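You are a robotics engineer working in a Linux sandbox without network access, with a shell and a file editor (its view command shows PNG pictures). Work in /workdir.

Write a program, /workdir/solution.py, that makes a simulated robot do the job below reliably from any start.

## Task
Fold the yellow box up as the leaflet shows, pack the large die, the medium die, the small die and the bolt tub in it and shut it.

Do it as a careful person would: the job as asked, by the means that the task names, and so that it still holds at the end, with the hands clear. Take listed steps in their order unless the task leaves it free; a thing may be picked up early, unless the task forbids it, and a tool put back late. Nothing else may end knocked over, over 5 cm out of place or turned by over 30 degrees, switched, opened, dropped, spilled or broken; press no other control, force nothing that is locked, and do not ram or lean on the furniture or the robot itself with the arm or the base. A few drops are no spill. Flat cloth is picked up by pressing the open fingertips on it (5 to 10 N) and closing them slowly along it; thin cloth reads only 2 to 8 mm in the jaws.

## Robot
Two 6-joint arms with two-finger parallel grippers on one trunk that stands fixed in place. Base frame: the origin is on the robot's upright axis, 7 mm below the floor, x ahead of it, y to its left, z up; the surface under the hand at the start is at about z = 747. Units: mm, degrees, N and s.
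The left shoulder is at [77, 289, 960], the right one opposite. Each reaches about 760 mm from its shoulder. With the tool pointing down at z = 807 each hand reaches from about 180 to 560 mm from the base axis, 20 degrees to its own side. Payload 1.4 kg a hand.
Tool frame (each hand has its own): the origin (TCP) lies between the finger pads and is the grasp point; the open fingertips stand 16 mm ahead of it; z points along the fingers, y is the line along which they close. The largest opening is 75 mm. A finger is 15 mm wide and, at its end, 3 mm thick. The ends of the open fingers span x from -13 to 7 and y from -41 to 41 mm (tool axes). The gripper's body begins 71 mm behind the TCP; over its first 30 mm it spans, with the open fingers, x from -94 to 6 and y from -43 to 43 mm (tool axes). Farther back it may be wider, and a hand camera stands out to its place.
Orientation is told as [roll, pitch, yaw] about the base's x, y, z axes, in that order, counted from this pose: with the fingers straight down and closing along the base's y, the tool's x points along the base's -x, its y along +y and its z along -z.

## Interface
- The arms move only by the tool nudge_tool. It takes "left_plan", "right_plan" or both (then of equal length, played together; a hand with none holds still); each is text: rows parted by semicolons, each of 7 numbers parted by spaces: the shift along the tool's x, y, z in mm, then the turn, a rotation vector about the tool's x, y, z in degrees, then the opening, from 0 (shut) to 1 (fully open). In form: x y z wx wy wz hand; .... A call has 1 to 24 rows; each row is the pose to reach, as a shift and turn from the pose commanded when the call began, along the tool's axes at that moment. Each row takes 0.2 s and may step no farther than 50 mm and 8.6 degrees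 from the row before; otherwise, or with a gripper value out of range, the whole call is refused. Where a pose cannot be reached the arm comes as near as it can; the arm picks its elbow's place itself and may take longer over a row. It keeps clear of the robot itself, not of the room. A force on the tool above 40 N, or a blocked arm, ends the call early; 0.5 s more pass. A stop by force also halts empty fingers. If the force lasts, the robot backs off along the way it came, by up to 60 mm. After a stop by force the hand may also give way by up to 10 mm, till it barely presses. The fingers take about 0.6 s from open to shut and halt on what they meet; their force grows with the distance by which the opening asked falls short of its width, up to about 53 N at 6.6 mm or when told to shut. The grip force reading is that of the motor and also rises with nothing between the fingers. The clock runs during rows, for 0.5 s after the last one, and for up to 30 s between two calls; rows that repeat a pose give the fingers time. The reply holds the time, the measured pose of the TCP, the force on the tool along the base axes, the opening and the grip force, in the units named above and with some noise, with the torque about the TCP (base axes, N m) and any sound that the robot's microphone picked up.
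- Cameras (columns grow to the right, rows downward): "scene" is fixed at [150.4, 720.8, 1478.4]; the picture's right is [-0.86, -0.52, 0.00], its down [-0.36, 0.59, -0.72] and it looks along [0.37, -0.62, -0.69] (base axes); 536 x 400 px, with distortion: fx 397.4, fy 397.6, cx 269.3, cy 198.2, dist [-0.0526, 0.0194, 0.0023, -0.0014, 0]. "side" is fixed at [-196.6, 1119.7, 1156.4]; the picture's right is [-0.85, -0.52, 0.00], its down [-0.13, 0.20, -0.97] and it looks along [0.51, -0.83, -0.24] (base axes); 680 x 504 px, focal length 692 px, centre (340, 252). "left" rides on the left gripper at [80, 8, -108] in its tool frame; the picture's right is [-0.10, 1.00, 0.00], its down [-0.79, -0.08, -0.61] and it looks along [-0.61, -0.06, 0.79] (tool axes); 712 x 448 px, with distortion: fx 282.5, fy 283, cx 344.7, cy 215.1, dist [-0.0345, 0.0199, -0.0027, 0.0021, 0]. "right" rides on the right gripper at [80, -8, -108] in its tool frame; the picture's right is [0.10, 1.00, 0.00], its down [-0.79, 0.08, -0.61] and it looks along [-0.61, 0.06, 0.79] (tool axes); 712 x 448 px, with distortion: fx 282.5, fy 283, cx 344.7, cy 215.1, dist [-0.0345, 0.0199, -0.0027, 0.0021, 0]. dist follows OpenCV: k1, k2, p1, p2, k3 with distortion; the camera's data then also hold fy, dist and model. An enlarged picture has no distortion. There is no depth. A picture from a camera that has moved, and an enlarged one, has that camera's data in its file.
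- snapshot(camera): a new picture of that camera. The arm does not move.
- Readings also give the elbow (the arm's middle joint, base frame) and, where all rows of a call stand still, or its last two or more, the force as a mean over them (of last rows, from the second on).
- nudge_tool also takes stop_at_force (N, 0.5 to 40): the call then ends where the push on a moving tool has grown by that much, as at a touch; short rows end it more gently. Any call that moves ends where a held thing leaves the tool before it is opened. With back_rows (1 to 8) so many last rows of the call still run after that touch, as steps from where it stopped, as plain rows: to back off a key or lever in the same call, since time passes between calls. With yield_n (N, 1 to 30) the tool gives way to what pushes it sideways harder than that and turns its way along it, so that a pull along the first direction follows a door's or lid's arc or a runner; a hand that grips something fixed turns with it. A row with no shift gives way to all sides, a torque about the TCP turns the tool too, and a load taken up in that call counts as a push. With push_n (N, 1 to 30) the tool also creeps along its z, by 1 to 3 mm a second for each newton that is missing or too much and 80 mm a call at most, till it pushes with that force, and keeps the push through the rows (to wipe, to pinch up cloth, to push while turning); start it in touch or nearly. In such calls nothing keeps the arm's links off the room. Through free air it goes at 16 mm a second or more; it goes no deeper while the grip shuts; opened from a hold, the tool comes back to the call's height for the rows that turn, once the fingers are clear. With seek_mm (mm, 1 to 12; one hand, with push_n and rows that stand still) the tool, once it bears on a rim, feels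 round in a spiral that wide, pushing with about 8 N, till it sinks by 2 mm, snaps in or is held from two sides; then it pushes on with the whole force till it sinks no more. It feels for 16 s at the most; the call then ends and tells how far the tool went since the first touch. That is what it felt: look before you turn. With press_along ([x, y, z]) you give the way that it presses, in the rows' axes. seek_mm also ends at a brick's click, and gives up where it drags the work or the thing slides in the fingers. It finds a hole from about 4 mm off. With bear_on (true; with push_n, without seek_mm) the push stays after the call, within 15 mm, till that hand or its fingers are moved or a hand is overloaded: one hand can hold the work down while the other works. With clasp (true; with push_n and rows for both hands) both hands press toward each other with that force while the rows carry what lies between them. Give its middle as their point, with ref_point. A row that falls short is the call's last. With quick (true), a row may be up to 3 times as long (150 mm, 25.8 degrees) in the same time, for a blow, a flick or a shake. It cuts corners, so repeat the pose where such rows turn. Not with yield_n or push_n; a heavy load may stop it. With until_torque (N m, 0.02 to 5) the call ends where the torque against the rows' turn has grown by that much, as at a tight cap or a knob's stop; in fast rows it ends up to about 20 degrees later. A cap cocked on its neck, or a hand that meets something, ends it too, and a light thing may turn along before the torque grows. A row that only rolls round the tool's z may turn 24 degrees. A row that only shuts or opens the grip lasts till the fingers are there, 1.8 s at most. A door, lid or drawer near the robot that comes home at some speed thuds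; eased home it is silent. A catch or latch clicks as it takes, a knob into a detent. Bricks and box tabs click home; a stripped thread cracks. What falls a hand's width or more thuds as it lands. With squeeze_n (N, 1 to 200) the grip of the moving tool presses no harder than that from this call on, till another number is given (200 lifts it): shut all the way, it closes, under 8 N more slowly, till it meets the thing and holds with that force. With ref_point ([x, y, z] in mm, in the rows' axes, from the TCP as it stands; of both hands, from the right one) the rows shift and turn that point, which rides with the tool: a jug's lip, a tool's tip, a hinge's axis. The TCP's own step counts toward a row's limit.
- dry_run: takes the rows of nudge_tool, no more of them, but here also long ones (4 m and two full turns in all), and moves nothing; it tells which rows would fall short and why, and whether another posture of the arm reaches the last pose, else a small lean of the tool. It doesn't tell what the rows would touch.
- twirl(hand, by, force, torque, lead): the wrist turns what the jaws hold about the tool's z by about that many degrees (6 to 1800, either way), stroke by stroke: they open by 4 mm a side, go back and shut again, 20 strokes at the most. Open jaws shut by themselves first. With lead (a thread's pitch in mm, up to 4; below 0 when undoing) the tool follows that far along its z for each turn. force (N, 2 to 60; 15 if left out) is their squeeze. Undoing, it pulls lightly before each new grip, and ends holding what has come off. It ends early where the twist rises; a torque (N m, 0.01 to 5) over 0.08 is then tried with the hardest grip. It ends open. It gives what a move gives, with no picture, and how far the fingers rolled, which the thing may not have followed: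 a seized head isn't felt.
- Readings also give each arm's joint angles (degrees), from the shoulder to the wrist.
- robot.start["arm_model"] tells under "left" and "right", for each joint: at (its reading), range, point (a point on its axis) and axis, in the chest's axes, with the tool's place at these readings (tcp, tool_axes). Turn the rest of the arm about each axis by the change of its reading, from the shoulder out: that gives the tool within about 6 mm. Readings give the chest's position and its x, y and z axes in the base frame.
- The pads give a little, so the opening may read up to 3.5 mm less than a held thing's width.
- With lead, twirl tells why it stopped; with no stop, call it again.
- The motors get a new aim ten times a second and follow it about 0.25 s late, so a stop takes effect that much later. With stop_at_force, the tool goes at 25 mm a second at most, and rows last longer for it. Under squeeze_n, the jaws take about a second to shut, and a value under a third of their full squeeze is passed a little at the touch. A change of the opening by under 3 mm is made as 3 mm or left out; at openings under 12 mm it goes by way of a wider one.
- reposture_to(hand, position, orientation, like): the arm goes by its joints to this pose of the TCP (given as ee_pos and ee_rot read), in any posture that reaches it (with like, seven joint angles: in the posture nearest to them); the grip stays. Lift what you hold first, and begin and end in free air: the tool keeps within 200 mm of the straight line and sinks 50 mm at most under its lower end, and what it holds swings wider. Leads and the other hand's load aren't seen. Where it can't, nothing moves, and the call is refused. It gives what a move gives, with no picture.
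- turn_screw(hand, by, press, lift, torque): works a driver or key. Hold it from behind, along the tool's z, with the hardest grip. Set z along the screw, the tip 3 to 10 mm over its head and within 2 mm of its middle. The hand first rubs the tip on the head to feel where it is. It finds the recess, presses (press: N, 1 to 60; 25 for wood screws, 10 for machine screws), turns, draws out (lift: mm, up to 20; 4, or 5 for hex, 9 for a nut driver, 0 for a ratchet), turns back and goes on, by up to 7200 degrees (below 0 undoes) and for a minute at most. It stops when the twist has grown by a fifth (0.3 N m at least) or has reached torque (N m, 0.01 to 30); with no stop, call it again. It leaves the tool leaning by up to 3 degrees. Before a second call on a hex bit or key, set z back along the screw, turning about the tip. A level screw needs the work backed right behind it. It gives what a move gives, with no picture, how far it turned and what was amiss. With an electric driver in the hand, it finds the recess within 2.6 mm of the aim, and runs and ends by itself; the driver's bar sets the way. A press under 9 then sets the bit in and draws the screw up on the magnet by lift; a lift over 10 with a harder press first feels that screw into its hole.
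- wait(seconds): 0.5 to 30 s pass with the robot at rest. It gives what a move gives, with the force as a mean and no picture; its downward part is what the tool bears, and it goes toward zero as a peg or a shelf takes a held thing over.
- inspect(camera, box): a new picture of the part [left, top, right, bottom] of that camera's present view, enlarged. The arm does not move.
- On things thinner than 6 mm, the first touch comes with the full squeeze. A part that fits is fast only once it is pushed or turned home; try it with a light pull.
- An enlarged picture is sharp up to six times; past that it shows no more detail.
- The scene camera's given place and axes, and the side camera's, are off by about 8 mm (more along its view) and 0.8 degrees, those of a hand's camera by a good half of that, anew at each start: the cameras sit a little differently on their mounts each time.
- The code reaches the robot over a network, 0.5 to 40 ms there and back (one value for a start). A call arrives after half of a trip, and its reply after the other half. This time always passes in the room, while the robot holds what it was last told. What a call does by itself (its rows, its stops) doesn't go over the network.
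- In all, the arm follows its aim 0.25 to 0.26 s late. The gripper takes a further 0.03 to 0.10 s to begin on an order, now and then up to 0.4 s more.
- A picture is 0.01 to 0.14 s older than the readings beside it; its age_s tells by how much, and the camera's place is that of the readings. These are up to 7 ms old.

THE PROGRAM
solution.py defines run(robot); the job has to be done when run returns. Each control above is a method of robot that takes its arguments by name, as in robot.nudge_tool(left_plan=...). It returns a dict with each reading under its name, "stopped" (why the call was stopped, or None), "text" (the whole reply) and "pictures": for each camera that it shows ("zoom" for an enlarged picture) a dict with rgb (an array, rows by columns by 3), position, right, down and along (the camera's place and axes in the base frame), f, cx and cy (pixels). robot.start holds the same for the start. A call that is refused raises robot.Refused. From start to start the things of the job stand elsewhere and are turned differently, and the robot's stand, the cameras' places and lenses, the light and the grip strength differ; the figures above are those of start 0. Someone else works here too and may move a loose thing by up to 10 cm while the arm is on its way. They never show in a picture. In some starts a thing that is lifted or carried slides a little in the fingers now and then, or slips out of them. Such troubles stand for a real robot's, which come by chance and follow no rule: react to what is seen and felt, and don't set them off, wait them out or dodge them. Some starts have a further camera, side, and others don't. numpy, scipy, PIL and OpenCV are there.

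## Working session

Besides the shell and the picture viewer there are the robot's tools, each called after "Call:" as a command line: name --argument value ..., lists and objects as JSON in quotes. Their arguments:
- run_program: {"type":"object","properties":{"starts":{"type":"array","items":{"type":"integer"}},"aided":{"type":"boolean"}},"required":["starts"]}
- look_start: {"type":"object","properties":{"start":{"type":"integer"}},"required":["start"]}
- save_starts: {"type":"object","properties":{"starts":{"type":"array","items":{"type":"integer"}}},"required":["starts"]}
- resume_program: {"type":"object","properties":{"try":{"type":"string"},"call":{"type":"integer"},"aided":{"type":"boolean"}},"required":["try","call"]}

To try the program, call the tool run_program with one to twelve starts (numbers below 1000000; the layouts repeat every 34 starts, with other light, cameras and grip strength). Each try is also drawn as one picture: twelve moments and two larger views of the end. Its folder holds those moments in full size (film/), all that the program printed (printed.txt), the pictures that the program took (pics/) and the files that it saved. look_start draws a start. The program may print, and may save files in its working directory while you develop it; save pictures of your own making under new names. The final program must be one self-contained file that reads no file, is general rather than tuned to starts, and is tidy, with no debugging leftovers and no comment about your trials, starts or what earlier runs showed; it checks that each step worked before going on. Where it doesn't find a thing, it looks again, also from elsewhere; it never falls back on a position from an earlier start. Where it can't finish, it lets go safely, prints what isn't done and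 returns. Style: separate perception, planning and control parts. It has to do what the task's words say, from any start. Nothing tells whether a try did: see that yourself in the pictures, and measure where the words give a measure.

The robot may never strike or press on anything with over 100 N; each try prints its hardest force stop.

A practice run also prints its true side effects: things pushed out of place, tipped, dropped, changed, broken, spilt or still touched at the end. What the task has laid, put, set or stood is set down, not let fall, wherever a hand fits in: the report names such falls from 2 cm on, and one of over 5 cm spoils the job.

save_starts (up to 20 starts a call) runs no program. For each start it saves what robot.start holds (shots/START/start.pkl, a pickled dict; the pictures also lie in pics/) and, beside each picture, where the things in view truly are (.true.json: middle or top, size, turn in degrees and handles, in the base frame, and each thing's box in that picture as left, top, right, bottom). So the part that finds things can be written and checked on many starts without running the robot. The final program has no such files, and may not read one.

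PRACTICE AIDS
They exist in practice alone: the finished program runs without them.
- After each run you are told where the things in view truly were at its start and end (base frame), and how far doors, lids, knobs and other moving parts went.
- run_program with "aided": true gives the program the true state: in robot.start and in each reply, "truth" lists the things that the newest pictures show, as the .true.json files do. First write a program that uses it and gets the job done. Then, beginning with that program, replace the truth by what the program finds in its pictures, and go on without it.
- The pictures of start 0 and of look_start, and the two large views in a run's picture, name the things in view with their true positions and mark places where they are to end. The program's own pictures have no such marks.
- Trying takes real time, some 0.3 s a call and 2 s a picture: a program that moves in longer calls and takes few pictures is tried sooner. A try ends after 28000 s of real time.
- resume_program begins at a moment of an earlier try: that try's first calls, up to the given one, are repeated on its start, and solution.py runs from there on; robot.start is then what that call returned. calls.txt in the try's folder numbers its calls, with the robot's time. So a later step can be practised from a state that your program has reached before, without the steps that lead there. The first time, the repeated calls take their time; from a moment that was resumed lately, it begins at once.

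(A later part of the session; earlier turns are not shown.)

```bash
cd /workdir && cat src/ctl.py src/shape.py; cat tmp/hooks.py tmp/mk.py
```

```text
FRICTION_LAG = np.array([0.42, 1.45, 0.9, 1.35, 0.95, 1.05])
STIFFNESS = np.array([75.0, 75.0, 75.0, 13.0, 13.0, 10.0])
WRIST_DELAY = np.array([0, 0, 0, 0.45, 0.45, 0.45])


class Hindered(Exception):
    """A move could not be made or was stopped; it may be tried again."""


class GiveUp(Exception):
    """The job cannot be finished."""


class Step:
    """A waypoint: tool pose, jaw width (None keeps it), and the force (N) that a point of the tool exerts."""

    def __init__(self, T, width=None, force=(0, 0, 0), speed=None, at=TIP):
        torque = np.cross(T[:3, :3] @ (at - TIP) / 1000, force)
        self.T, self.width, self.load, self.speed = T, width, np.r_[force, torque].astype(float), speed


class Arm:
    """One arm: its calibration, where it is, and where it has been told to be."""

    def __init__(self, start, hand):
        self.hand, self.side = hand, 1 if hand == "left" else -1
        self.chain = Chain(start, hand)
        self.chain.low[2] = 21.0
        self.offset = np.zeros(6)
        self.base, self.flange = np.eye(4), np.eye(4)
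        self.mount = self.stated_mount = inv(read_pose(start, hand)) @ View(start["pictures"][hand]).pose
        self.lag, self.bias, self.lead = FRICTION_LAG.copy(), np.zeros(6), np.zeros(6)
        self.grip, self.load, self.softness = 1.0, np.zeros(6), 1.0
        self.read(start)
        self.q_aim, self.q_cmd, self.anchored = self.q.copy(), None, False

    def read(self, reply):
        self.q = self.chain.ik(read_pose(reply, self.hand))
        self.opening, self.squeeze = reply[self.hand + "_opening"], reply[self.hand + "_finger_force"]
        self.force, self.torque = np.array(reply[self.hand + "_wrist_force"]), np.array(reply[self.hand + "_torque"])

    def pose_at(self, q):
        return self.base @ self.chain.fk(q + self.offset) @ self.flange

    @property
    def pose(self):
        return self.pose_at(self.q)

    @property
    def aim(self):
        return self.pose_at(self.q_aim)

    def angles(self, T):
        """Motor angles for true tool poses."""
        return self.chain.ik(inv(self.base) @ T @ inv(self.flange)) - self.offset

    def slack(self, q):
        """Degrees left to the nearest joint limit."""
        return np.minimum(q - self.chain.low, self.chain.high - q).min(-1)

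    def solve(self, T, margin=2.5):
        """Motor angles within the limits for a true tool pose, and by how much they miss it."""
        q = np.clip(self.angles(T), self.chain.low + margin, self.chain.high - margin)
        distance, angle = gap(self.pose_at(q), T)
        return q, distance + 3 * angle

    def give(self, q, load):
        """How far (degrees) the soft joints give way under a load at the fingertips."""
        T, J = self.chain.fk_jacobian(q)
        torque = load[3:] + np.cross(T[:3, :3] @ TIP / 1000, load[:3])
        return np.degrees((J[:3].T @ load[:3] / 1000 + J[3:].T @ torque) * self.softness / STIFFNESS)

    def gauge(self):
        """Corrects the softness of the joints by the force that is read while the hand presses on the table."""
        if self.force[2] > 12:
            self.softness = np.clip(self.softness * ((2 - self.load[2]) / self.force[2]) ** 0.4, 0.7, 1.15)

    def command(self, q, load, ahead):
        """The motor command that, friction and load allowed for, takes the arm on to q."""
        self.lead = np.clip(self.lead + (q - self.q_aim) / 0.15, -1, 1)
        self.q_aim, self.load = q, load
        q = q + ahead + self.bias + self.lag * self.lead + self.give(q, load)
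        return np.clip(q, self.chain.low + 0.3, self.chain.high - 0.3)


class Rig:
    """Both arms, moved together along paths of true tool poses."""

    def __init__(self, robot):
        self.robot = robot
        self.left, self.right = self.arms = Arm(robot.start, "left"), Arm(robot.start, "right")
        self.reply, self.heard = robot.start, ""

    def take(self, reply):
        for arm in self.arms:
            arm.read(reply)
        self.reply = reply
        self.heard += str(reply.get("heard") or "")
        return reply

    @property
    def clicked(self):
        """Whether both tabs have been heard to go home."""
        return self.heard.count("click") > 1

    def anchor(self, arm, q=None):
        """Commands an absolute pose, so that the command is known exactly."""
        q = arm.q if q is None else q
        T = arm.chain.fk(q)
        angles = Rotation.from_matrix(T[:3, :3] @ TOOL_DOWN).as_euler("xyz", degrees=True)
        self.take(self.robot.reposture_to(hand=arm.hand, position=[float(v) for v in T[:3, 3]],
                                          orientation=[float(v) for v in angles]))
        arm.q_cmd, arm.q_aim, arm.lead, arm.anchored = q.copy(), arm.q.copy(), np.zeros(6), True

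    def send(self, rows, **options):
        """Plays rows of (motor command, opening) for each arm, in as few calls as can be."""
        held = {arm: (arm.q_cmd, arm.grip) for arm in self.arms}
        while any(rows.values()):
            origins = {arm: arm.chain.fk(arm.q_cmd) for arm in rows}
            plans, played = {arm: [] for arm in rows}, []
            previous = {arm: arm.q_cmd for arm in rows}
            for k in range(len(next(iter(rows.values())))):
                gaps = [gap(arm.chain.fk(previous[arm]), arm.chain.fk(steps[k][0])) for arm, steps in rows.items()]
                parts = int(max(max(d / 45, a / 8) for d, a in gaps)) + 1
                if len(played) + parts > 24:
                    break
                played += [k] * parts
                for arm, steps in rows.items():
                    for i in range(1, parts + 1):
                        D = inv(origins[arm]) @ arm.chain.fk(previous[arm] + (steps[k][0] - previous[arm]) * i / parts)
                        numbers = [*D[:3, 3], *np.degrees(rotvec(D[:3, :3])), steps[k][1]]
                        plans[arm].append(" ".join("%.3f" % v for v in numbers))
                    previous[arm] = steps[k][0]
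            reply = self.take(self.robot.nudge_tool(**{arm.hand + "_plan": ";".join(p) for arm, p in plans.items()}, **options))
            stopped = reply["stopped"] or ""
            short = " ".join(f"{key} {value}" for key, value in reply.items() if "out of reach" in key)
            row = re.search(r"row (\d+)", stopped or short)
            last = played[min(int(row.group(1)), len(played)) - 1] if row else played[-1]
            for arm, steps in rows.items():
                arm.q_cmd, arm.grip = ([(arm.q_cmd, arm.grip)] + steps)[last + (not short)]
            rows = {arm: steps[last + (not stopped):] for arm, steps in rows.items()}
            if stopped or short:
                self.heed(stopped, short)
                count = max(map(len, rows.values()))
                rows = {arm: rows.get(arm, [held[arm]] * count) for arm in self.arms}

    def heed(self, stopped, short):
        """Keeps the commands in step with a call that was stopped or fell short; only the jaws' slip alarm is passed over."""
        halted = short or "left the tool" not in stopped
        for arm in self.arms:
            arm.anchored = False
            if stopped:
                arm.q_cmd = arm.q.copy()
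            if halted:
                arm.q_aim, arm.load = arm.q.copy(), np.zeros(6)
        if halted:
            raise Hindered(stopped or short)

    def go(self, paths, speed=100.0, **options):
        """Moves each arm through its waypoints; the arms reach waypoints of the same number together."""
        paths = {arm: [s if isinstance(s, Step) else Step(s) for s in (path if isinstance(path, list) else [path])]
                 for arm, path in paths.items()}
        targets = {arm: [] for arm in paths}
        last = {arm: (arm.aim, arm.q_aim, arm.grip, arm.load) for arm in paths}
        for k in range(max(map(len, paths.values()))):
            goals = {arm: path[min(k, len(path) - 1)] for arm, path in paths.items()}
            gaps = [(*gap(last[arm][0], goal.T), np.linalg.norm((goal.load - last[arm][3])[:3])) for arm, goal in goals.items()]
            pace = min(goal.speed or speed for goal in goals.values())
            swing = max(np.abs(arm.solve(goal.T)[0] - last[arm][1])[:4].max() for arm, goal in goals.items())
            count = int(np.ceil(max(max(d / min(0.2 * pace, 32), max(a, swing) / min(0.06 * pace, 6.5), f / 4, 0.1) for d, a, f in gaps)))
            for arm, goal in goals.items():
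                T, q, grip, load = last[arm]
                new_grip = grip if goal.width is None else float(np.clip(goal.width / JAWS, 0, 1))
                for s in np.arange(1, count + 1) / count:
                    q, miss = arm.solve(blend(T, goal.T, s))
                    if miss > 6:
                        raise Hindered(f"{arm.hand} hand misses {goal.T[:3, 3].round()} by {miss:.0f} at {q.round()}")
                    targets[arm].append((q, grip + s * (new_grip - grip), load + s * (goal.load - load)))
                last[arm] = (goal.T, q, new_grip, goal.load)
        self.play(targets, **options)

    def play(self, targets, **options):
        """Plays rows of (motor angles, opening, load), with the sluggish wrist joints led a little."""
        rows = {}
        for arm, steps in targets.items():
            steps = steps + steps[-1:]
            angles = np.array([arm.q_aim] + [step[0] for step in steps + steps[-1:]])
            ahead = (angles[2:] - angles[:-2]) / 2 * WRIST_DELAY
            rows[arm] = [(arm.command(q, load, lead), grip) for (q, grip, load), lead in zip(steps, ahead)]
        self.send(rows, **options)

    def settle(self, *arms, tolerance=1.2, rounds=4):
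        """Corrects what friction has left between the arms' aims and their readings."""
        for corrected in range(rounds):
            rows = {}
            for arm in arms:
                distance, angle = gap(arm.pose @ pose(p=TIP), arm.aim @ pose(p=TIP))
                if corrected and distance > max(9, 21 - 6 * corrected):
                    raise Hindered(f"something is in the {arm.hand} hand's way")
                if distance > tolerance or angle > 0.8 * tolerance:
                    error = arm.q_aim - arm.q
                    lead = np.where(np.abs(error) > [0.08, 0.1, 0.12, 0.2, 0.2, 0.4], np.sign(error), 0)
                    pull = (arm.q_cmd - arm.q) * lead
                    step = 0.75 * error * np.abs(lead) + lead * np.maximum(0.72 * arm.lag - pull, 0)
                    arm.lead = np.where(lead == 0, arm.lead, lead)
                    rows[arm] = [(np.clip(arm.q_cmd + step, arm.chain.low + 0.3, arm.chain.high - 0.3), arm.grip)] * 2
            if not rows:
                return
            self.send(rows)

    def set_grip(self, grips, **options):
        self.send({arm: [(arm.q_cmd, grip)] for arm, grip in grips.items()}, **options)
TRUNK_FRONT, TRUNK_TOP, SHOULDER = 183.0, 858.0, (77.0, 289.0)
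FINGER_SECTIONS = ((14.5, -6, 3), (3, -15, 4.5), (-9, -26, 6.5), (-23, -43, 12), (-37, -64, 18), (-52, -90, 24))


def hand_balls(opening, hand):
    """The gripper as balls (x, y, z, radius) in the tool frame."""
    fingers = [(x, s * (opening + thick) / 2, z, thick / 2) for s in (-1, 1) for z, back, thick in FINGER_SECTIONS
               for x in np.linspace(6 - thick / 2, back + thick / 2, 2 + int(-back / 20))]
    body = [(x, y, -72, 13) for x in (-83, -58, -32, -6) for y in (-28, 0, 28)]
    motor = [(-43, 0, z, 28) for z in (-100, -125, -150, -175)]
    camera = [(x, 0, -125, 8) for x in (0, 25, 50)] + [(80, 8 if hand == "left" else -8, -120, 17)]
    return np.array(fingers + body + motor + camera, float)


def arm_balls(arm, q, opening, as_read=False):
    """Centres and radii of the balls that fill an arm: where it truly is, or where its motors read it to be."""
    chain = arm.chain
    F = chain.frames(q if as_read else q + arm.offset)
    shoulder, elbow, wrist, swivel = (turned(F[i][..., :3, :3], chain.points[i]) + F[i][..., :3, 3] for i in (1, 2, 3, 4))
    links = [swivel, (swivel + wrist) / 2, wrist] + [wrist + (elbow - wrist) * s for s in np.linspace(0.15, 1, 7)]
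    links += [elbow + (shoulder - elbow) * s for s in np.linspace(0.2, 1, 5)]
    hand, T = hand_balls(opening, arm.hand), F[-1] @ chain.tool
    centres = hand[:, :3] @ np.swapaxes(T[..., :3, :3], -1, -2) + T[..., None, :3, 3]
    return np.concatenate([centres, np.stack(links, -2)], -2), np.r_[hand[:, 3], 47, 44, 55, [45] * 12]


def trunk_clearance(balls):
    """Least gap of the balls to the trunk, and of the small ones, which make up the hand, to the shoulders."""
    centres, radii = balls
    x, y, z = np.moveaxis(centres, -1, 0)
    shoulders = np.where(radii < 40, np.hypot(x - SHOULDER[0], np.abs(y) - SHOULDER[1]) - 48, np.inf)
    return (np.minimum(np.maximum(x - TRUNK_FRONT, z - TRUNK_TOP), shoulders) - radii).min(-1)


def clearance(balls, others):
    """Least gap between each posture's balls and all the other balls."""
    (a, ra), (b, rb) = balls, others
    b, rb = b.reshape(-1, 3).astype(np.float32), np.broadcast_to(rb, b.shape[:-1]).ravel().astype(np.float32)
    a = a.astype(np.float32)
    squared = (a * a).sum(-1)[..., None] - 2 * a @ b.T + (b * b).sum(-1)
    return ((np.sqrt(np.abs(squared)) - rb).min(-1) - ra).min(-1)


def arm_clearance(arm, q, opening, other, other_q, other_opening):
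    """Gap between postures of one arm and all given postures of the other, both truly and as the robot reckons it."""
    return np.minimum(*(clearance(arm_balls(arm, q, opening, as_read), arm_balls(other, other_q, other_opening, as_read))
                        for as_read in (False, True)))


class Room:
    """A map of the table and of what stands on it, other than the box, and the box's poses at which a move has just failed."""
    CELL = 6.0
    CORNER = np.array([0.0, -720.0])
    CELLS = np.stack(np.meshgrid(np.arange(170), np.arange(260), indexing="ij"), -1) * CELL + CORNER

    def __init__(self, level, table, fixtures):
        self.level, self.items, self.setbacks = level, [], []
        self.inset = (distance_transform_edt(table) - distance_transform_edt(~table)) * self.CELL
        free = fixtures[..., None] <= np.arange(70) * self.CELL
        free[0, 0] = False
        self.field = ((distance_transform_edt(free) - 0.5) * self.CELL).astype(np.float32)

    def cells_of(self, points):
        cells = np.rint((points - np.r_[self.CORNER, self.level][:points.shape[-1]]) / self.CELL).astype(int)
        return tuple(np.moveaxis(np.clip(cells, 0, np.array(self.field.shape[:points.shape[-1]]) - 1), -1, 0))

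    def distance(self, points, without=None):
        """From points to the nearest thing on the table."""
        least = self.field[self.cells_of(points)]
        for item in self.items:
            if item is not without and item.place is not None:
                x, y, z = np.moveaxis(points - item.place, -1, 0)
                least = np.minimum(least, np.maximum(np.hypot(x, y) - item.radius, z - item.height))
        return least

    def support(self, points):
        """How far inside the table's edge these points lie."""
        return self.inset[self.cells_of(points[..., :2])]

    def clearance(self, balls, without=None):
        return (self.distance(balls[0], without) - balls[1]).min(-1)

    def places(self, inset):
        """Points of the table at least so far inside its edge."""
        cells = self.CELLS[(self.inset > inset) & (self.CELLS[..., 0] > TRUNK_FRONT + 20)]
        return np.c_[cells, np.full(len(cells), self.level)]
# ---------------- dev hooks
from copy import deepcopy
import pickle,time,base64,zlib,traceback
np.set_printoptions(precision=1,suppress=True,linewidth=200)
TN={'left side':'near_side','right side':'far_side','left front ear':'near_front_ear','left back ear':'near_back_ear','right front ear':'far_front_ear','right back ear':'far_back_ear','front wall':'front','wall top':'top','inner wall':'inner','back wall':'back','lid':'lid','left lid wing':'near_wing','right lid wing':'far_wing','lid flap':'flap'}
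SHORT={'near_side':'ns','far_side':'fs','near_front_ear':'nfe','near_back_ear':'nbe','far_front_ear':'ffe','far_back_ear':'fbe','near_wing':'nw','far_wing':'fw'}
class D: n=0; t=0; truth={}; fresh=set(); M=np.eye(4); out=[]; obs=[]; states={}; calls=[]; t0=time.time(); pics=0
def log(*a): D.out.append(' '.join(str(x) for x in a)); open('dev.txt','w').write('\n'.join(D.out)+'\n')
_print=print
def print(*a): log('PRINT #%d'%D.n,*a); _print(*[str(x)[:110] for x in a])
class Rec:
    def __init__(s,robot): s.r=robot; s.start=robot.start; s.Refused=robot.Refused; s.take(robot.start)
    def take(s,r):
        for t in r.get('truth',[]): n=t['name'].replace('yellow box ',''); n=TN.get(n,n); D.truth[n]=t; D.fresh.add(n)
        D.t=r.get('t',D.t)
    def __getattr__(s,n):
        f=getattr(s.r,n)
        def g(**k):
            D.n+=1; r=f(**k)
            if r.get('pictures'):
                s.take(r)
                for p in r['pictures'].values(): p['number']=D.pics; D.pics+=1
            D.t=r.get('t',D.t); D.calls.append((D.n,n,{k:v for k,v in r.items() if k not in('pictures','text')}))
            if r.get('heard') or r.get('stopped'): log('   [%d]'%D.n,r.get('heard') or '',(r.get('stopped') or '')[:70])
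            return r
        return g
_vi=View.__init__
def _vinit(s,p): _vi(s,p); s.number=p.get('number')
View.__init__=_vinit
def vdata(v): return dict(number=v.number,pose=v.pose.copy(),spread=v.spread,hidden=zlib.compress(v.hidden.tobytes()))
def true_box():
    b=D.truth['yellow box']; c=b['centre']
    B=D.M@level_pose(c[0],c[1],0,b['yaw']); B[2,3]=D.level
    return Box(B,{n:t['now'] for n,t in D.truth.items() if 'now' in t and n in PANELS})
def wrap(owner,name):
    def deco(f):
        old=getattr(owner,name) if owner else globals()[name]
        new=lambda *a,**k:f(old,*a,**k)
        setattr(owner,name,new) if owner else globals().__setitem__(name,new)
    return deco
def fs(F,names): return ' '.join('%s=%.0f'%(SHORT.get(n,n),F[n]) for n in names)
@wrap(None,'track_box')
def _(old,box,views,loose):
    rec=dict(n=D.n,pose=box.pose,folds=box.folds,loose=loose,views=[vdata(v) for v in views]); D.obs.append(rec)
    b=old(box,views,loose); s='  see#%d (%.0f,%.0f,%.0f) %s agree %.2f/%d'%(D.n,*b.pose[:2,3],yaw_of(b.pose),fs(b.folds,['roll' if n=='top' else n for n in loose]),*agreement(b,views))
    if gap(b.pose,box.pose)[0]>4 or gap(b.pose,box.pose)[1]>2: s+=' moved %.0f/%.0f'%gap(b.pose,box.pose)
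    if D.truth:
        t=true_box(); rec.update(true_pose=t.pose,true_folds=t.folds,fresh=set(D.fresh))
        bad=[n for n in NAMES[1:] if n in D.fresh and abs(t.folds[m:='roll' if n in('top','inner') else n]-b.folds[m])>4]
        if bad: s+=' TRUE '+fs(t.folds,bad)+' SEEN '+fs(b.folds,bad)
        if CHEAT: b=b.folded({n:t.folds[n] for n in bad})
        if 'yellow box' in D.fresh and (gap(t.pose,b.pose)[0]>3.5 or gap(t.pose,b.pose)[1]>1.5):
            s+=' POSE OFF %.1f/%.1f'%gap(t.pose,b.pose)
            if CHEAT: b=b.moved(t.pose)
        if D.truth['yellow box'].get('tilt'): s+=' tilt %s'%D.truth['yellow box']['tilt']
    log(s); return b
@wrap(None,'review_folds')
def _(old,box,views,settled):
    D.obs[-1]['review']=True; b=old(box,views,settled); c=[n for n in NAMES if abs(b.folds[n]-box.folds[n])>4]
    log('  examined#%d'%D.n,fs(b.folds,[n for n in NAMES if abs(b.folds[n])>3]),*(['WAS',fs(box.folds,c)] if c else [])); return box if CHEAT else b
@wrap(Bench,'examine')
def _(old,self,*a,**k): D.fresh.clear(); return old(self,*a,**k)
@wrap(Rig,'settle')
def _(old,self,*arms,**k):
    a=arms[0]; E=[]; dist=lambda:E.append(round(float(gap(a.pose@pose(p=TIP),a.aim@pose(p=TIP))[0]),1)); dist(); send=self.send
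    self.send=lambda *x,**y:(send(*x,**y),dist())
    try: old(self,*arms,**k)
    finally:
        del self.send
        if max(E[1:]+[0])>5.5: log('   settle#%d'%D.n,a.hand[0],E)
@wrap(Bench,'glance')
def _(old,self,*a,**k): D.fresh.clear(); return old(self,*a,**k)
def _note(self,tag,arm):
    s='   %s#%d tip %s dev %s op %.1f'%(tag,D.n,tip_of(inv(self.box.pose)@arm.pose),tip_of(inv(self.box.pose)@arm.pose)-tip_of(inv(self.box.pose)@arm.aim),arm.opening)
    if D.truth and NOTES:
        D.fresh.clear(); self.eyes.from_room(list(self.eyes.corrections)[-1],self.box.points()); F=true_box().folds
        s+=' '+fs(F,[n for n in NAMES if n in D.fresh and abs(F[n]-self.box.folds[n])>2 and not('ear' in n and abs(F[n]-90)<2)])
    log(s)
Bench.note=_note
@wrap(None,'calibrate_arms')
def _(old,*a): r=old(*a); D.res=r[1]; return r
@wrap(None,'calibrate_mount')
def _(old,arm,v): r=old(arm,v); log('mount',arm.hand,r,arm.mount[:3,3]-arm.stated_mount[:3,3]); return r
def checkpoint(b):
    room=(D.room,[dict(place=i.place) for i in b.room.items])
    D.states[D.n]=zlib.compress(pickle.dumps(dict(arms=[dict(a.__dict__,chain=None) for a in b.rig.arms],room=room,box=(b.box.pose,b.box.folds),rests=b.rests,corr=b.eyes.corrections,M=D.M,truth=D.truth,start=D.start,n=D.n,left=D.left)))
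@wrap(Room,'__init__')
def _(old,r,*a): D.room=a; old(r,*a)
@wrap(None,'map_room')
def _(old,views,box):
    D.obs.append(dict(survey=[vdata(v) for v in views],pose=box.pose,truth=deepcopy(D.truth))); D.level=box.pose[2,3]
    if D.truth: D.M=np.eye(4); D.M=box.pose@inv(true_box().pose)
    return old(views,box)
def ierr(i,p): return '%.0f'%np.linalg.norm(apply(D.M,D.truth[i.name]['centre'])[:2]-p[:2])+('T%s'%D.truth[i.name]['tilt'] if D.truth[i.name].get('tilt',0)>5 else '') if i.name in D.truth else '(%.0f,%.0f)'%tuple(p[:2])
@wrap(None,'find_items')
def _(old,items,places,views,box):
    D.finding=True; r=old(items,places,views,box); D.finding=False
    D.obs.append(dict(n=D.n,items=[i.name for i in items],views=[vdata(v) for v in views],pose=box.pose,folds=box.folds,truth=deepcopy(D.truth)))
    log('   find#%d'%D.n,len(views),[i.name[0]+ierr(i,p) for i,p in r.items()]); return r
@wrap(None,'pinpoint')
def _(old,i,near,views,box):
    r=old(i,near,views,box)
    if not getattr(D,'finding',0):
        D.obs.append(dict(n=D.n,items=[i.name],near=near,views=[vdata(v) for v in views],pose=box.pose,folds=box.folds,truth=deepcopy(D.truth)))
        log('   spot#%d %s shift %s like %.2f err'%(D.n,i.name,(r[0]-near)[:2],r[1]),ierr(i,r[0]))
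    return r
@wrap(None,'sight')
def _(old,i,view,box):
    D.finding=True; r=old(i,view,box); D.finding=False
    D.obs.append(dict(n=D.n,items=[i.name],near=i.place,views=[vdata(view)],pose=box.pose,folds=box.folds,truth=deepcopy(D.truth)))
    log('   spot#%d %s shift %s like %.2f err'%(D.n,i.name,r[0]-i.place,r[1]),ierr(i,r[0])); return r
@wrap(None,'transfer')
def _(old,b,i,w): log('   move#%d %s %s (%.0f,%.0f)>(%.0f,%.0f) tilt %d cost %.0f'%(D.n,i.name[0],w.arm.hand[0].upper(),*i.place[:2],*w.place[:2],w.tilt,w.cost)); return old(b,i,w)
@wrap(Bench,'survey')
def _(old,b):
    if STATE:
        for a,d in zip(b.rig.arms,STATE['arms']): d.pop('chain'); a.__dict__.update(d)
        r=STATE['room']
        if isinstance(r,dict): r=((r['level'],r['inset']>0,r['fixtures']),[dict(place=np.r_[d['place'],r['level']]) for d in r['items']])
        b.room=Room(*r[0]); b.room.items=[Item(n) for n in ITEM_PROFILES]
        for i,d in zip(b.room.items,r[1]): i.place=d['place']
        b.box=Box(*STATE['box']); b.rests=STATE['rests']; b.eyes.corrections=STATE['corr']; D.M=STATE['M']; D.level=b.room.level
        b.glance(); return
    old(b)
    log('survey #%d t=%.0f wall %.0f'%(D.n,D.t,time.time()-D.t0),len(D.res),'rms',np.sqrt(((D.res*[1.5,1.5,1.5,.35,.35,.35])**2).mean(0)),list(b.eyes.corrections),b.box.pose[:3,3],'%.0f'%yaw_of(b.box.pose))
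@wrap(None,'fold_next')
def _(old,b,stage,later):
    if STATE and STATE.get('left',99)<len(later): return True
    D.left=len(later); checkpoint(b)
    if any(t.label==STOP for t in stage): raise SystemError('dev stop')
    return old(b,stage,later)
for _n in('pack_next','shut_next'):
    @wrap(None,_n)
    def _(old,b,_n=_n):
        if STATE and STATE.get('left',99)==-2 and _n[0]=='p': return True
        D.left=-1-(_n[0]=='s'); checkpoint(b); log('#%d t=%.0f %s -'%(D.n,D.t,_n[:4]))
        if STOP==_n[:4]: raise SystemError('dev stop')
        return old(b)
@wrap(None,'perform')
def _(old,b,task,way,pin):
    h=getattr(way,'hinge',None)
    log('#%d t=%.0f/%.0f %s %s'%(D.n,D.t,time.time()-D.t0,task.label,way.arm.hand[0]),(h.along,h.flip,h.slant) if h else (way.flip,way.lead,way.goal),'' if pin is None else 'pin %s tilt %.0f'%(tip_of(pin.keys[0])[:2],np.degrees(np.arccos(min(1,-pin.keys[0][2,2])))))
    return old(b,task,way,pin)
@wrap(None,'relocate')
def _(old,b,way,T): log('#%d t=%.0f %s %s to (%.0f,%.0f,%.0f)'%(D.n,D.t,'carry',way.arm.hand[0],*T[:2,3],yaw_of(T))); return old(b,way,T)
@wrap(None,'run')
def _(old,robot):
    global STATE
    R=Rec(robot); STATE=BLOB and pickle.loads(zlib.decompress(base64.b64decode(BLOB[min(BLOB,key=lambda k:abs(k[0]-robot.start['t']) if 't' in robot.start else min(abs(x-sum(p['position'])) for x in k[1] for p in robot.start['pictures'].values()))] if len(BLOB)>1 else [*BLOB.values()][0])))
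    if STATE:
        if BUMP and STATE['left']>=5: STATE['left']+=BUMP
        R.start=deepcopy(STATE['start']); D.n=STATE['n']; D.truth=STATE['truth'] if CHEAT else {}
        for p in R.start['pictures'].values(): p['rgb']=np.zeros(p['rgb'],np.uint8)
    if not STATE and int(abs(sum(R.start['pictures']['scene']['position']))*10)%2: R.start=dict(R.start,pictures={c:p for c,p in R.start['pictures'].items() if c!='side'})
    D.start=dict(R.start,pictures={c:dict(p,rgb=p['rgb'].shape) for c,p in R.start['pictures'].items()})
    try: old(R)
    except SystemError: pass
    except Exception: log(traceback.format_exc()[-900:]); _print('CRASH',traceback.format_exc()[-300:])
    finally:
        log('END #%d t=%.0f wall %.0f'%(D.n,D.t,time.time()-D.t0)); pickle.dump(dict(obs=D.obs,states=D.states,calls=D.calls,M=D.M),open('dev.pkl','wb'))
"""mk.py [final] [run=NNN call=N] [STOP=label CHEAT=0 NOTES=0] [extra=file]: builds solution.py from src (+ dev hooks)."""
import sys,pickle,base64,glob,os
os.chdir('/workdir'); o=dict(a.split('=') for a in sys.argv[1:] if '=' in a)
s='\n\n'.join(open(f'src/{p}.py').read() for p in open('src/ORDER').read().split())
if 'final' not in sys.argv:
    blob=None
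    if 'at' in o:
        blob={}
        for x in o['at'].split(','):
            r,n=x.split(':'); d=pickle.load(open(f'runs/{r}/dev.pkl','rb'))
            import zlib; P=pickle.loads(zlib.decompress(d['states'][int(n)]))['start']['pictures']
            blob[([c[2]['t'] for c in d['calls'] if c[0]<=int(n) and 't' in c[2]]+[0])[-1 if int(n)<d['calls'][0][0] else -2],tuple(float(sum(p['position'])) for p in P.values())]=base64.b64encode(d['states'][int(n)])
    s+='\n\nBLOB=%r\nSTOP=%r\nCHEAT=%s\nNOTES=%s\nBUMP=%s\n'%(blob,o.get('STOP'),o.get('CHEAT',0),o.get('NOTES',1),o.get('BUMP',0))+open('tmp/hooks.py').read()
    if 'extra' in o: s+=open('tmp/'+o['extra']).read()
compile(s,'s','exec'); open('solution.py','w').write(s); print(len(s.splitlines()),'lines')
```

```bash
cd /workdir && cat src/track.py src/items.py
```

```text
CARRIES = np.array([[crease in lineage(name) for crease in NAMES] for name in NAMES])
EDGE_CONTRAST, SURPRISE, BOX_SEEN = 20.0, 10.0, 0.25
FOLD_RANGES = ([{name: (-3, 112)} for name in ("near_side", "far_side")] + [{"front": (-3, 93), "top": (-5, 185)}]
               + [{name: (-30, 118)} for name in NAMES if name.endswith("ear")] + [{"back": (-3, 93), "lid": (-15, 100)}]
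               + [{name: (-3, 112)} for name in ("near_wing", "far_wing", "flap")])
LOCKED = ["front", "top", "inner", "near_side", "far_side", "near_front_ear", "far_front_ear"]
SPRUNG_SHAPES = ({"front": 50, "top": 40, "inner": 60}, {"front": 48, "top": 35, "inner": 25},
                 {"back": 58, "lid": 50, "flap": 58}, {"back": 58, "lid": 50, "flap": 0}, {"back": 22, "lid": 55}, {"back": 38, "lid": 85})


def card_met(frames, eye, targets):
    """For rays from the eye through targets, how far (mm) past the target each panel is met; infinite where it isn't."""
    R, p = frames[:, :3, :3], frames[:, None, :3, 3]
    start, way = (eye - p) @ R, (targets - eye) @ R
    share = (CARD / 2 - start[..., 2]) / np.where(np.abs(way[..., 2]) < 1e-6, 1e-6, way[..., 2])
    met = panel_at(start[..., :2] + share[..., None] * way[..., :2]) == np.arange(len(frames))[:, None]
    return np.where(met & (share > 0), (share - 1) * np.linalg.norm(targets - eye, axis=1), np.inf).T


class Edges:
    """The rims of the named panels that a view ought to show, and how far off (mm) it shows an edge for each."""

    def __init__(self, view, box, names, reach):
        frames, eye = np.array(list(box.panels.values())), view.pose[:3, 3]
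        folds = np.abs([box.folds[name] for name in NAMES])
        chosen = np.isin(RIM_PANEL, [NAMES.index(name) for name in names])
        chosen &= (RIM_BEYOND < 0) | (folds[np.maximum(RIM_PANEL, RIM_BEYOND)] > 25)
        panel, cut = RIM_PANEL[chosen], RIM_BEYOND[chosen] < 0
        R = frames[panel, :3, :3]
        points, outward, face = turned(R, RIM_POINT[chosen]) + frames[panel, :3, 3], turned(R, RIM_NORMAL[chosen]), R[..., 2]
        sight = unit(eye - points)
        facing = (sight * face).sum(1)
        points = points + face * np.sign(facing)[:, None] * CARD / 2
        across = unit(np.cross(sight, np.cross(outward, face))) * np.sign(facing)[:, None]
        own = np.eye(len(NAMES), dtype=bool)[panel]
        covered = ((card_met(frames, eye, points) < 0) & ~own).any(1)
        backed = (np.isfinite(card_met(frames, eye, points + 2.5 * across)) & ~own).any(1)
        shown = view.sees(points) & view.sees(points + 3 * across) & ~covered & (np.abs(facing) > 0.08) & (cut | ~backed)
        self.panel, self.points, self.across, self.backed = panel[shown], points[shown], across[shown], backed[shown]
        self.measure(view, reach)

    def measure(self, view, reach):
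        pixels = view.project(self.points)
        per_mm = view.project(self.points + self.across) - pixels
        self.grain = np.maximum(1 / (np.linalg.norm(per_mm, axis=1) + 1e-6), 0.6)
        steps = np.linspace(-reach, reach, 2 * int(np.clip(2.5 * reach, 4, 30)) + 1)
        inner, outer = (sample(view.smooth, pixels[:, None] + per_mm[:, None] * (steps + s * self.grain[:, None])[..., None])
                        for s in (-1.3, 1.3))
        drop = yellowness(inner) - yellowness(outer)
        shading = 0.8 * np.abs(inner[..., 1] - outer[..., 1]) * (np.minimum(yellowness(inner), yellowness(outer)) > 35)
        contrast = np.where(self.backed[:, None], np.maximum(drop, shading), drop)
        k, rows = (contrast * (1 - 0.3 * (steps / reach) ** 2))[:, 1:-1].argmax(1) + 1, np.arange(len(pixels))
        a, b, c = (contrast[rows, k + i] for i in (-1, 0, 1))
        self.offset = steps[k] + (steps[1] - steps[0]) * np.clip(0.5 * (a - c) / np.minimum(a - 2 * b + c, -1e-6), -1, 1)
        self.found = b > EDGE_CONTRAST
        self.strength = np.clip(b / EDGE_CONTRAST - 0.5, 0, 1)

    def score(self):
        """Rims that are shown count for this shape of the box, missing ones against it."""
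        return (self.strength - np.where(self.backed, 0.3, 0.5)).sum()


def edge_rows(edges, box, view):
    """How the edges move with the box's shift and turn and its folds, and with the camera's turn and shift."""
    frames = box.panels
    axes = np.array([frames[name][:3, :3] @ [*PANELS[name][2], 0] for name in NAMES])
    pivots = np.array([apply(frames[name], [*PANELS[name][1], CARD / 2]) for name in NAMES])
    axes[0] = [0, 0, 1]
    turns = (np.cross(axes, edges.points[:, None] - pivots) * edges.across[:, None]).sum(-1) * CARRIES[edges.panel]
    camera = np.c_[np.radians(np.cross(edges.points - view.pose[:3, 3], edges.across)), edges.across]
    return np.c_[edges.across[:, :2], np.radians(turns)], -camera


def fit_box(box, views, reaches, place_spread, fold_spread, names=NAMES):
    """Fits the box, and the views' poses within their spread, to the edges. Gives it and the doubt about each fold."""
    spread = np.concatenate([np.array([1, 1, 0.3]) * place_spread, [fold_spread.get(name, 0.01) for name in NAMES[1:]]]
                            + [view.spread for view in views])
    total, count = np.zeros(len(spread)), len(NAMES) + 2
    for reach in reaches:
        rows, offsets, grains = [], [], []
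        for k, view in enumerate(views):
            edges = Edges(view, box, names, reach)
            row = np.zeros((len(edges.points), len(spread)))
            row[:, :count], row[:, count + 6 * k:count + 6 * k + 6] = edge_rows(edges, box, view)
            used = edges.found & ((reach < 5) | ~edges.backed)
            rows.append(row[used]), offsets.append(edges.offset[used]), grains.append(edges.grain[used])
        J, offset, grain = np.vstack(rows), np.concatenate(offsets), np.concatenate(grains)
        step = np.zeros(len(spread))
        for scale in (0.6, 0.3, 0.2, 0.2):
            weight = 1 / (1 + ((offset - J @ step) / (scale * reach + 0.2 * grain)) ** 2) / (2.5 * grain + 0.2 * reach) ** 2
            H = (J.T * weight) @ J + np.diag(spread ** -2.0)
            step = np.linalg.solve(H, (J.T * weight) @ offset - total / spread ** 2)
        total += step
        box = Box(level_pose(*(box.pose[:3, 3] + [*step[:2], 0]), yaw_of(box.pose) + step[2]),
                  {name: box.folds[name] + change for name, change in zip(NAMES[1:], step[3:])})
        for view, change in zip(views, step[count:].reshape(-1, 6)):
            view.pose = pose(nudged(change)[:3, :3] @ view.pose[:3, :3], view.pose[:3, 3] + change[3:])
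    return box, dict(zip(NAMES, np.sqrt(np.diag(np.linalg.inv(H)))[2:]))


def agreement(box, views, names=NAMES):
    """The share of the box's outline that the views show where it ought to be, and the number of such points."""
    edges = [Edges(view, box, names, 3.0) for view in views]
    good = np.concatenate([(e.found & (np.abs(e.offset) < 0.7 + 0.6 * e.grain))[~e.backed] for e in edges])
    return good.sum() / max(len(good), 1), good.sum()


def is_seen(box, views):
    return agreement(box, views)[0] > BOX_SEEN


def search_place(box, views, span=130.0, turn=45.0):
    """The place near its last one at which most of the box falls on yellow."""
    body = apply(inv(box.pose), box.points())[::17]
    shifts = np.array(list(product(np.linspace(-span, span, 27), np.linspace(-span, span, 27), [0]))) + box.pose[:3, 3]
    masks = [cv2.GaussianBlur((yellowness(view.smooth) > 45).astype(np.float32), (0, 0), 2) for view in views]
    best = (-np.inf, box)
    for yaw in yaw_of(box.pose) + np.linspace(-turn, turn, 19):
        points = body @ rot("z", yaw).T + shifts[:, None]
        score = sum(np.where(view.sees(points), sample(mask, view.project(points)), 0.75).sum(1) for view, mask in zip(views, masks))
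        if score.max() > best[0]:
            best = (score.max(), box.moved(level_pose(*shifts[score.argmax()], yaw)))
    return best[1]


def likeness(box, views, names):
    return sum(Edges(view, box, names, 1.6).score() for view in views)


def search_fold(box, views, name, low, high, apart=()):
    """The box with one crease at the angle that the views bear out best. The front wall's top counts as one with the next."""
    names = NAMES if name == "lid" else [panel for panel in carried_by(name) if panel not in apart]
    angles = np.arange(low, high + 1, 2.5)
    if name == "top":
        name, tops = "roll", np.clip(np.outer((0.1, 0.5, 0.75, 0.97), angles), angles - 125, 95)
        shapes = [{"top": top, "inner": angle - top} for row in tops for top, angle in zip(row, angles)]
    else:
        shapes = [{name: angle} for angle in angles]
    return max(map(box.folded, shapes), key=lambda b: likeness(b, views, names) - 0.05 * abs(b.folds[name] - box.folds[name]))


def search_folds(box, views, loose):
    """The box fitted to the views after a search through the range of each loose crease."""
    for name, (low, high) in loose.items():
        later = [crease for crease in loose if name in lineage(crease)[1:]]
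        box = search_fold(box, views, name, low, high, carried_by(*later))
    locked = LOCKED if box.folds["roll"] > 165 else []
    return fit_box(box, views, (4.5, 3, 2, 1.5), 3, {name: 15 if name in loose else 0.1 if name in locked else 4 for name in NAMES})[0]


def is_missing(box, views, name):
    """Whether the views lack much of the rim that they ought to show of a panel."""
    shown = np.concatenate([Edges(view, box, ["inner" if name == "top" else name], 1.6).strength for view in views])
    return shown.sum() < max(0.6 * len(shown), 10)


def track_box(box, views, loose):
    """Follows the box from its expected state; loose gives the range of each crease that may be far from that.

    Where that fits badly, it is also tried sprung open and at other places."""
    steady = [name for name in NAMES if name not in carried_by(*loose)]
    shapes = [box] + [box.folded(shape) for shape in SPRUNG_SHAPES if set(list(shape)[:2]) <= set(loose)]
    fits = []
    for strayed, shape in [(0, box), *product((1, 2), shapes)]:
        tried = [copy(view) for view in views]
        fit = search_place(shape, views) if strayed > 1 else shape
        fit = fit_box(fit, tried, *(((14, 9, 6, 4, 2.5), 15) if strayed else ((4, 2.5), 3)), {}, steady)[0]
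        if shape is not box:
            fit = fit_box(fit, tried, (14, 9, 6), 3, dict.fromkeys(carried_by(*loose), 8))[0]
        fit = search_folds(fit, tried, loose if shape is box else {})
        fits.append((likeness(fit, tried, NAMES) - SURPRISE * strayed / 2, fit, tried))
        if max(agreement(*fit[1:])[0] for fit in fits) > (0.92 if not strayed else 0.55 if shape is shapes[-1] else 0.8):
            break
    _, fit, tried = max(fits, key=lambda fit: fit[0])
    views[:] = tried
    return fit


def review_folds(box, views, settled):
    """The box with any crease, but for the settled ones, put right that the views clearly show at quite another angle."""
    for ranges in (ranges for ranges in FOLD_RANGES if not ranges.keys() & settled):
        other = search_folds(box, [copy(view) for view in views], ranges)
        change = max(abs(other.folds[name] - box.folds[name]) for name in (name.replace("top", "roll") for name in ranges))
        if (change > (25 if "top" in ranges and box.folds["roll"] > 160 else 3) and not is_missing(other, views, list(ranges)[-1])
                and likeness(other, views, NAMES) > likeness(box, views, NAMES) + SURPRISE):
            box = other
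    return box
ITEM_PROFILES = {"large die": ((23, 0), (23, 11), (20.7, 33)), "medium die": ((19.5, 0), (19.5, 10), (17.2, 30)),
                 "small die": ((17, 0), (17, 10), (14.7, 28)), "bolt tub": ((19, 0), (20, 24), (20, 31))}
BORES = {"large die": 16.4, "medium die": 12.9, "small die": 10.3}
ITEM_SEEN = 0.5


class Item:
    """A round thing to pack: rings of (radius, height) give its shape, and its place is the middle of its foot."""

    def __init__(self, name):
        self.name, self.profile, self.place = name, np.array(ITEM_PROFILES[name], float), None
        self.radius, self.height = self.profile.max(0)
        self.lidded, self.ring = name not in BORES, BORES.get(name, 17.0)
        self.weight = 0.5 if self.lidded else self.radius ** 2 * self.height / 8000
        self.shifts, self.failures = 0, Counter()

    def outline(self, places, eye):
        """Points round its outline at each of these places, as seen from the eye, and their outward normals."""
        sight = unit(places + [0, 0, self.height / 2] - eye)[:, None]
        side, turns = unit(np.cross(sight, [0, 0, 1])), np.arange(9, 360, 18)[:, None]
        normals = side * cosd(turns) + np.cross(side, sight) * sind(turns)
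        level = normals * [1, 1, 0]
        rings = self.profile[(np.stack([np.linalg.norm(level, axis=-1), normals[..., 2]], -1) @ self.profile.T).argmax(-1)]
        return places[:, None] + unit(level) * rings[..., :1] + [0, 0, 1] * rings[..., 1:], normals


def glow(colours):
    """How warm and bright colours are: the table and the card have more of it than the things to pack."""
    logs = np.log(colours + 10)
    return (logs[..., 0] - logs[..., 2]) / 0.3 + logs.mean(-1) / 0.5


def item_scores(item, places, views, box, slack):
    """For each place: how much (up to 1) the views look like the item within slack (mm) of it, and how sharp its outline is."""
    sums, weights = np.zeros((2, len(places))), np.full(len(places), 1.0)
    frames = np.array(list(box.panels.values()))
    for view in views:
        eye, near = view.pose[:3, 3], view.sees(places + [0, 0, item.height])
        points, normals = item.outline(places[near], eye)
        grain = np.maximum(np.linalg.norm(places[near] - eye, axis=1) / view.f[0], 0.6)[:, None]
        inside, inner, outer, outside = (sample(view.smooth, view.project(points + normals * step[..., None]))
                                         for step in (-slack - grain, -0.8 * grain, 0.8 * grain, slack + grain))
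        tops, outward = places[near, None] + [0, 0, item.height], unit(normals * [1, 1, 0])
        rim, middle = (sample(view.smooth, view.project(tops + outward * (item.ring + s * (0.6 + 0.6 * grain[..., None])))) for s in (1, -1))
        bore = np.log((rim + 10) / (middle + 10)).mean(-1) * (not item.lidded)
        blue = (middle[..., 2] > 1.35 * middle[..., 0] + 25).mean(1, keepdims=True)
        if item.lidded:
            likeness = np.tanh(np.linalg.norm(outside - inside, axis=-1) / 40) * np.minimum(2 * blue, 1)
        else:
            likeness = 0.75 * np.tanh(glow(outside) - glow(inside)) + 0.25 * np.tanh(5 * bore)
            likeness *= (1 - blue) * (yellowness(inside) < 35) * (inside.min(-1) < 150)
        sharpness = np.tanh(np.linalg.norm(np.log((outer + 10) / (inner + 10)), axis=-1)) + 2 * np.tanh(bore)
        uncovered = card_met(frames, eye, (points - slack * normals).reshape(-1, 3)).min(1).reshape(-1, points.shape[1]) > -3
        shown = view.sees(points + slack * normals) & uncovered
        sums[:, near] += (np.array([likeness, sharpness]) * shown / grain).sum(-1)
        weights[near] += ((0.2 + 0.8 * shown) * shown.any(1, keepdims=True) / grain).sum(1)
    return sums / weights


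def square(reach, step):
    return np.array(list(product(np.arange(-reach, reach + 0.1, step), np.arange(-reach, reach + 0.1, step), [0])))


def pinpoint(item, near, views, box):
    """The place near a guess at which the views show the item best, with its likeness and sharpness there."""
    for offsets, weights in ((square(12, 3), (1, 0.5)), (square(3, 1), (0.3, 1)), (square(1, 0.5), (0.3, 1))):
        scores = item_scores(item, near + offsets, views, box, 2.5)
        best = (weights @ scores).argmax()
        near = near + offsets[best]
    return near, *scores[:, best]


def sight(item, view, box):
    """Where a hand's camera sees an item, and its likeness there. Its size tells the range, whatever the hand's true height."""
    place = pinpoint(item, pinpoint(item, item.place, [view], box)[0], [view], box)[0]
    away = unit(place + [0, 0, item.height / 2] - view.pose[:3, 3])
    offsets = (square(2, 0.5) + np.arange(-16, 17, 2)[:, None, None] * away).reshape(-1, 3)
    likeness, sharpness = item_scores(item, place + offsets, [view], box, 2.5)
    best = (0.3 * likeness + sharpness - (offsets[:, 2] / 16) ** 2).argmax()
    return place + offsets[best], likeness[best]


def find_items(items, places, views, box):
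    """Looks for the items among these places, and tells those of a kind apart by size; gives the places of those found."""
    found = {}
    for kind in filter(None, ([item for item in items if item.lidded == lidded] for lidded in (False, True))):
        scores, fits = item_scores(kind[len(kind) // 2], places, views, box, 4.5)[0], []
        while scores.max(initial=0) > 0.6 * ITEM_SEEN and len(fits) < len(kind) + 3:
            fits.append([pinpoint(item, places[scores.argmax()], views, box) for item in kind])
            scores[np.linalg.norm(places - places[scores.argmax()], axis=1) < 36] = 0
        kept = []
        for fit in sorted(fits, key=lambda fit: -max(likeness for _, likeness, _ in fit)):
            apart = all(np.linalg.norm(fit[0][0] - other[0][0]) > 30 for other in kept)
            if apart and len(kept) < len(kind) and max(likeness for _, likeness, _ in fit) > ITEM_SEEN:
                kept.append(fit)
        sharpness = np.array([[each[2] for each in fit] for fit in kept]).reshape(-1, len(kind))
        found.update({kind[i]: kept[k][i][0] for k, i in zip(*linear_sum_assignment(-sharpness))})
    return found
```

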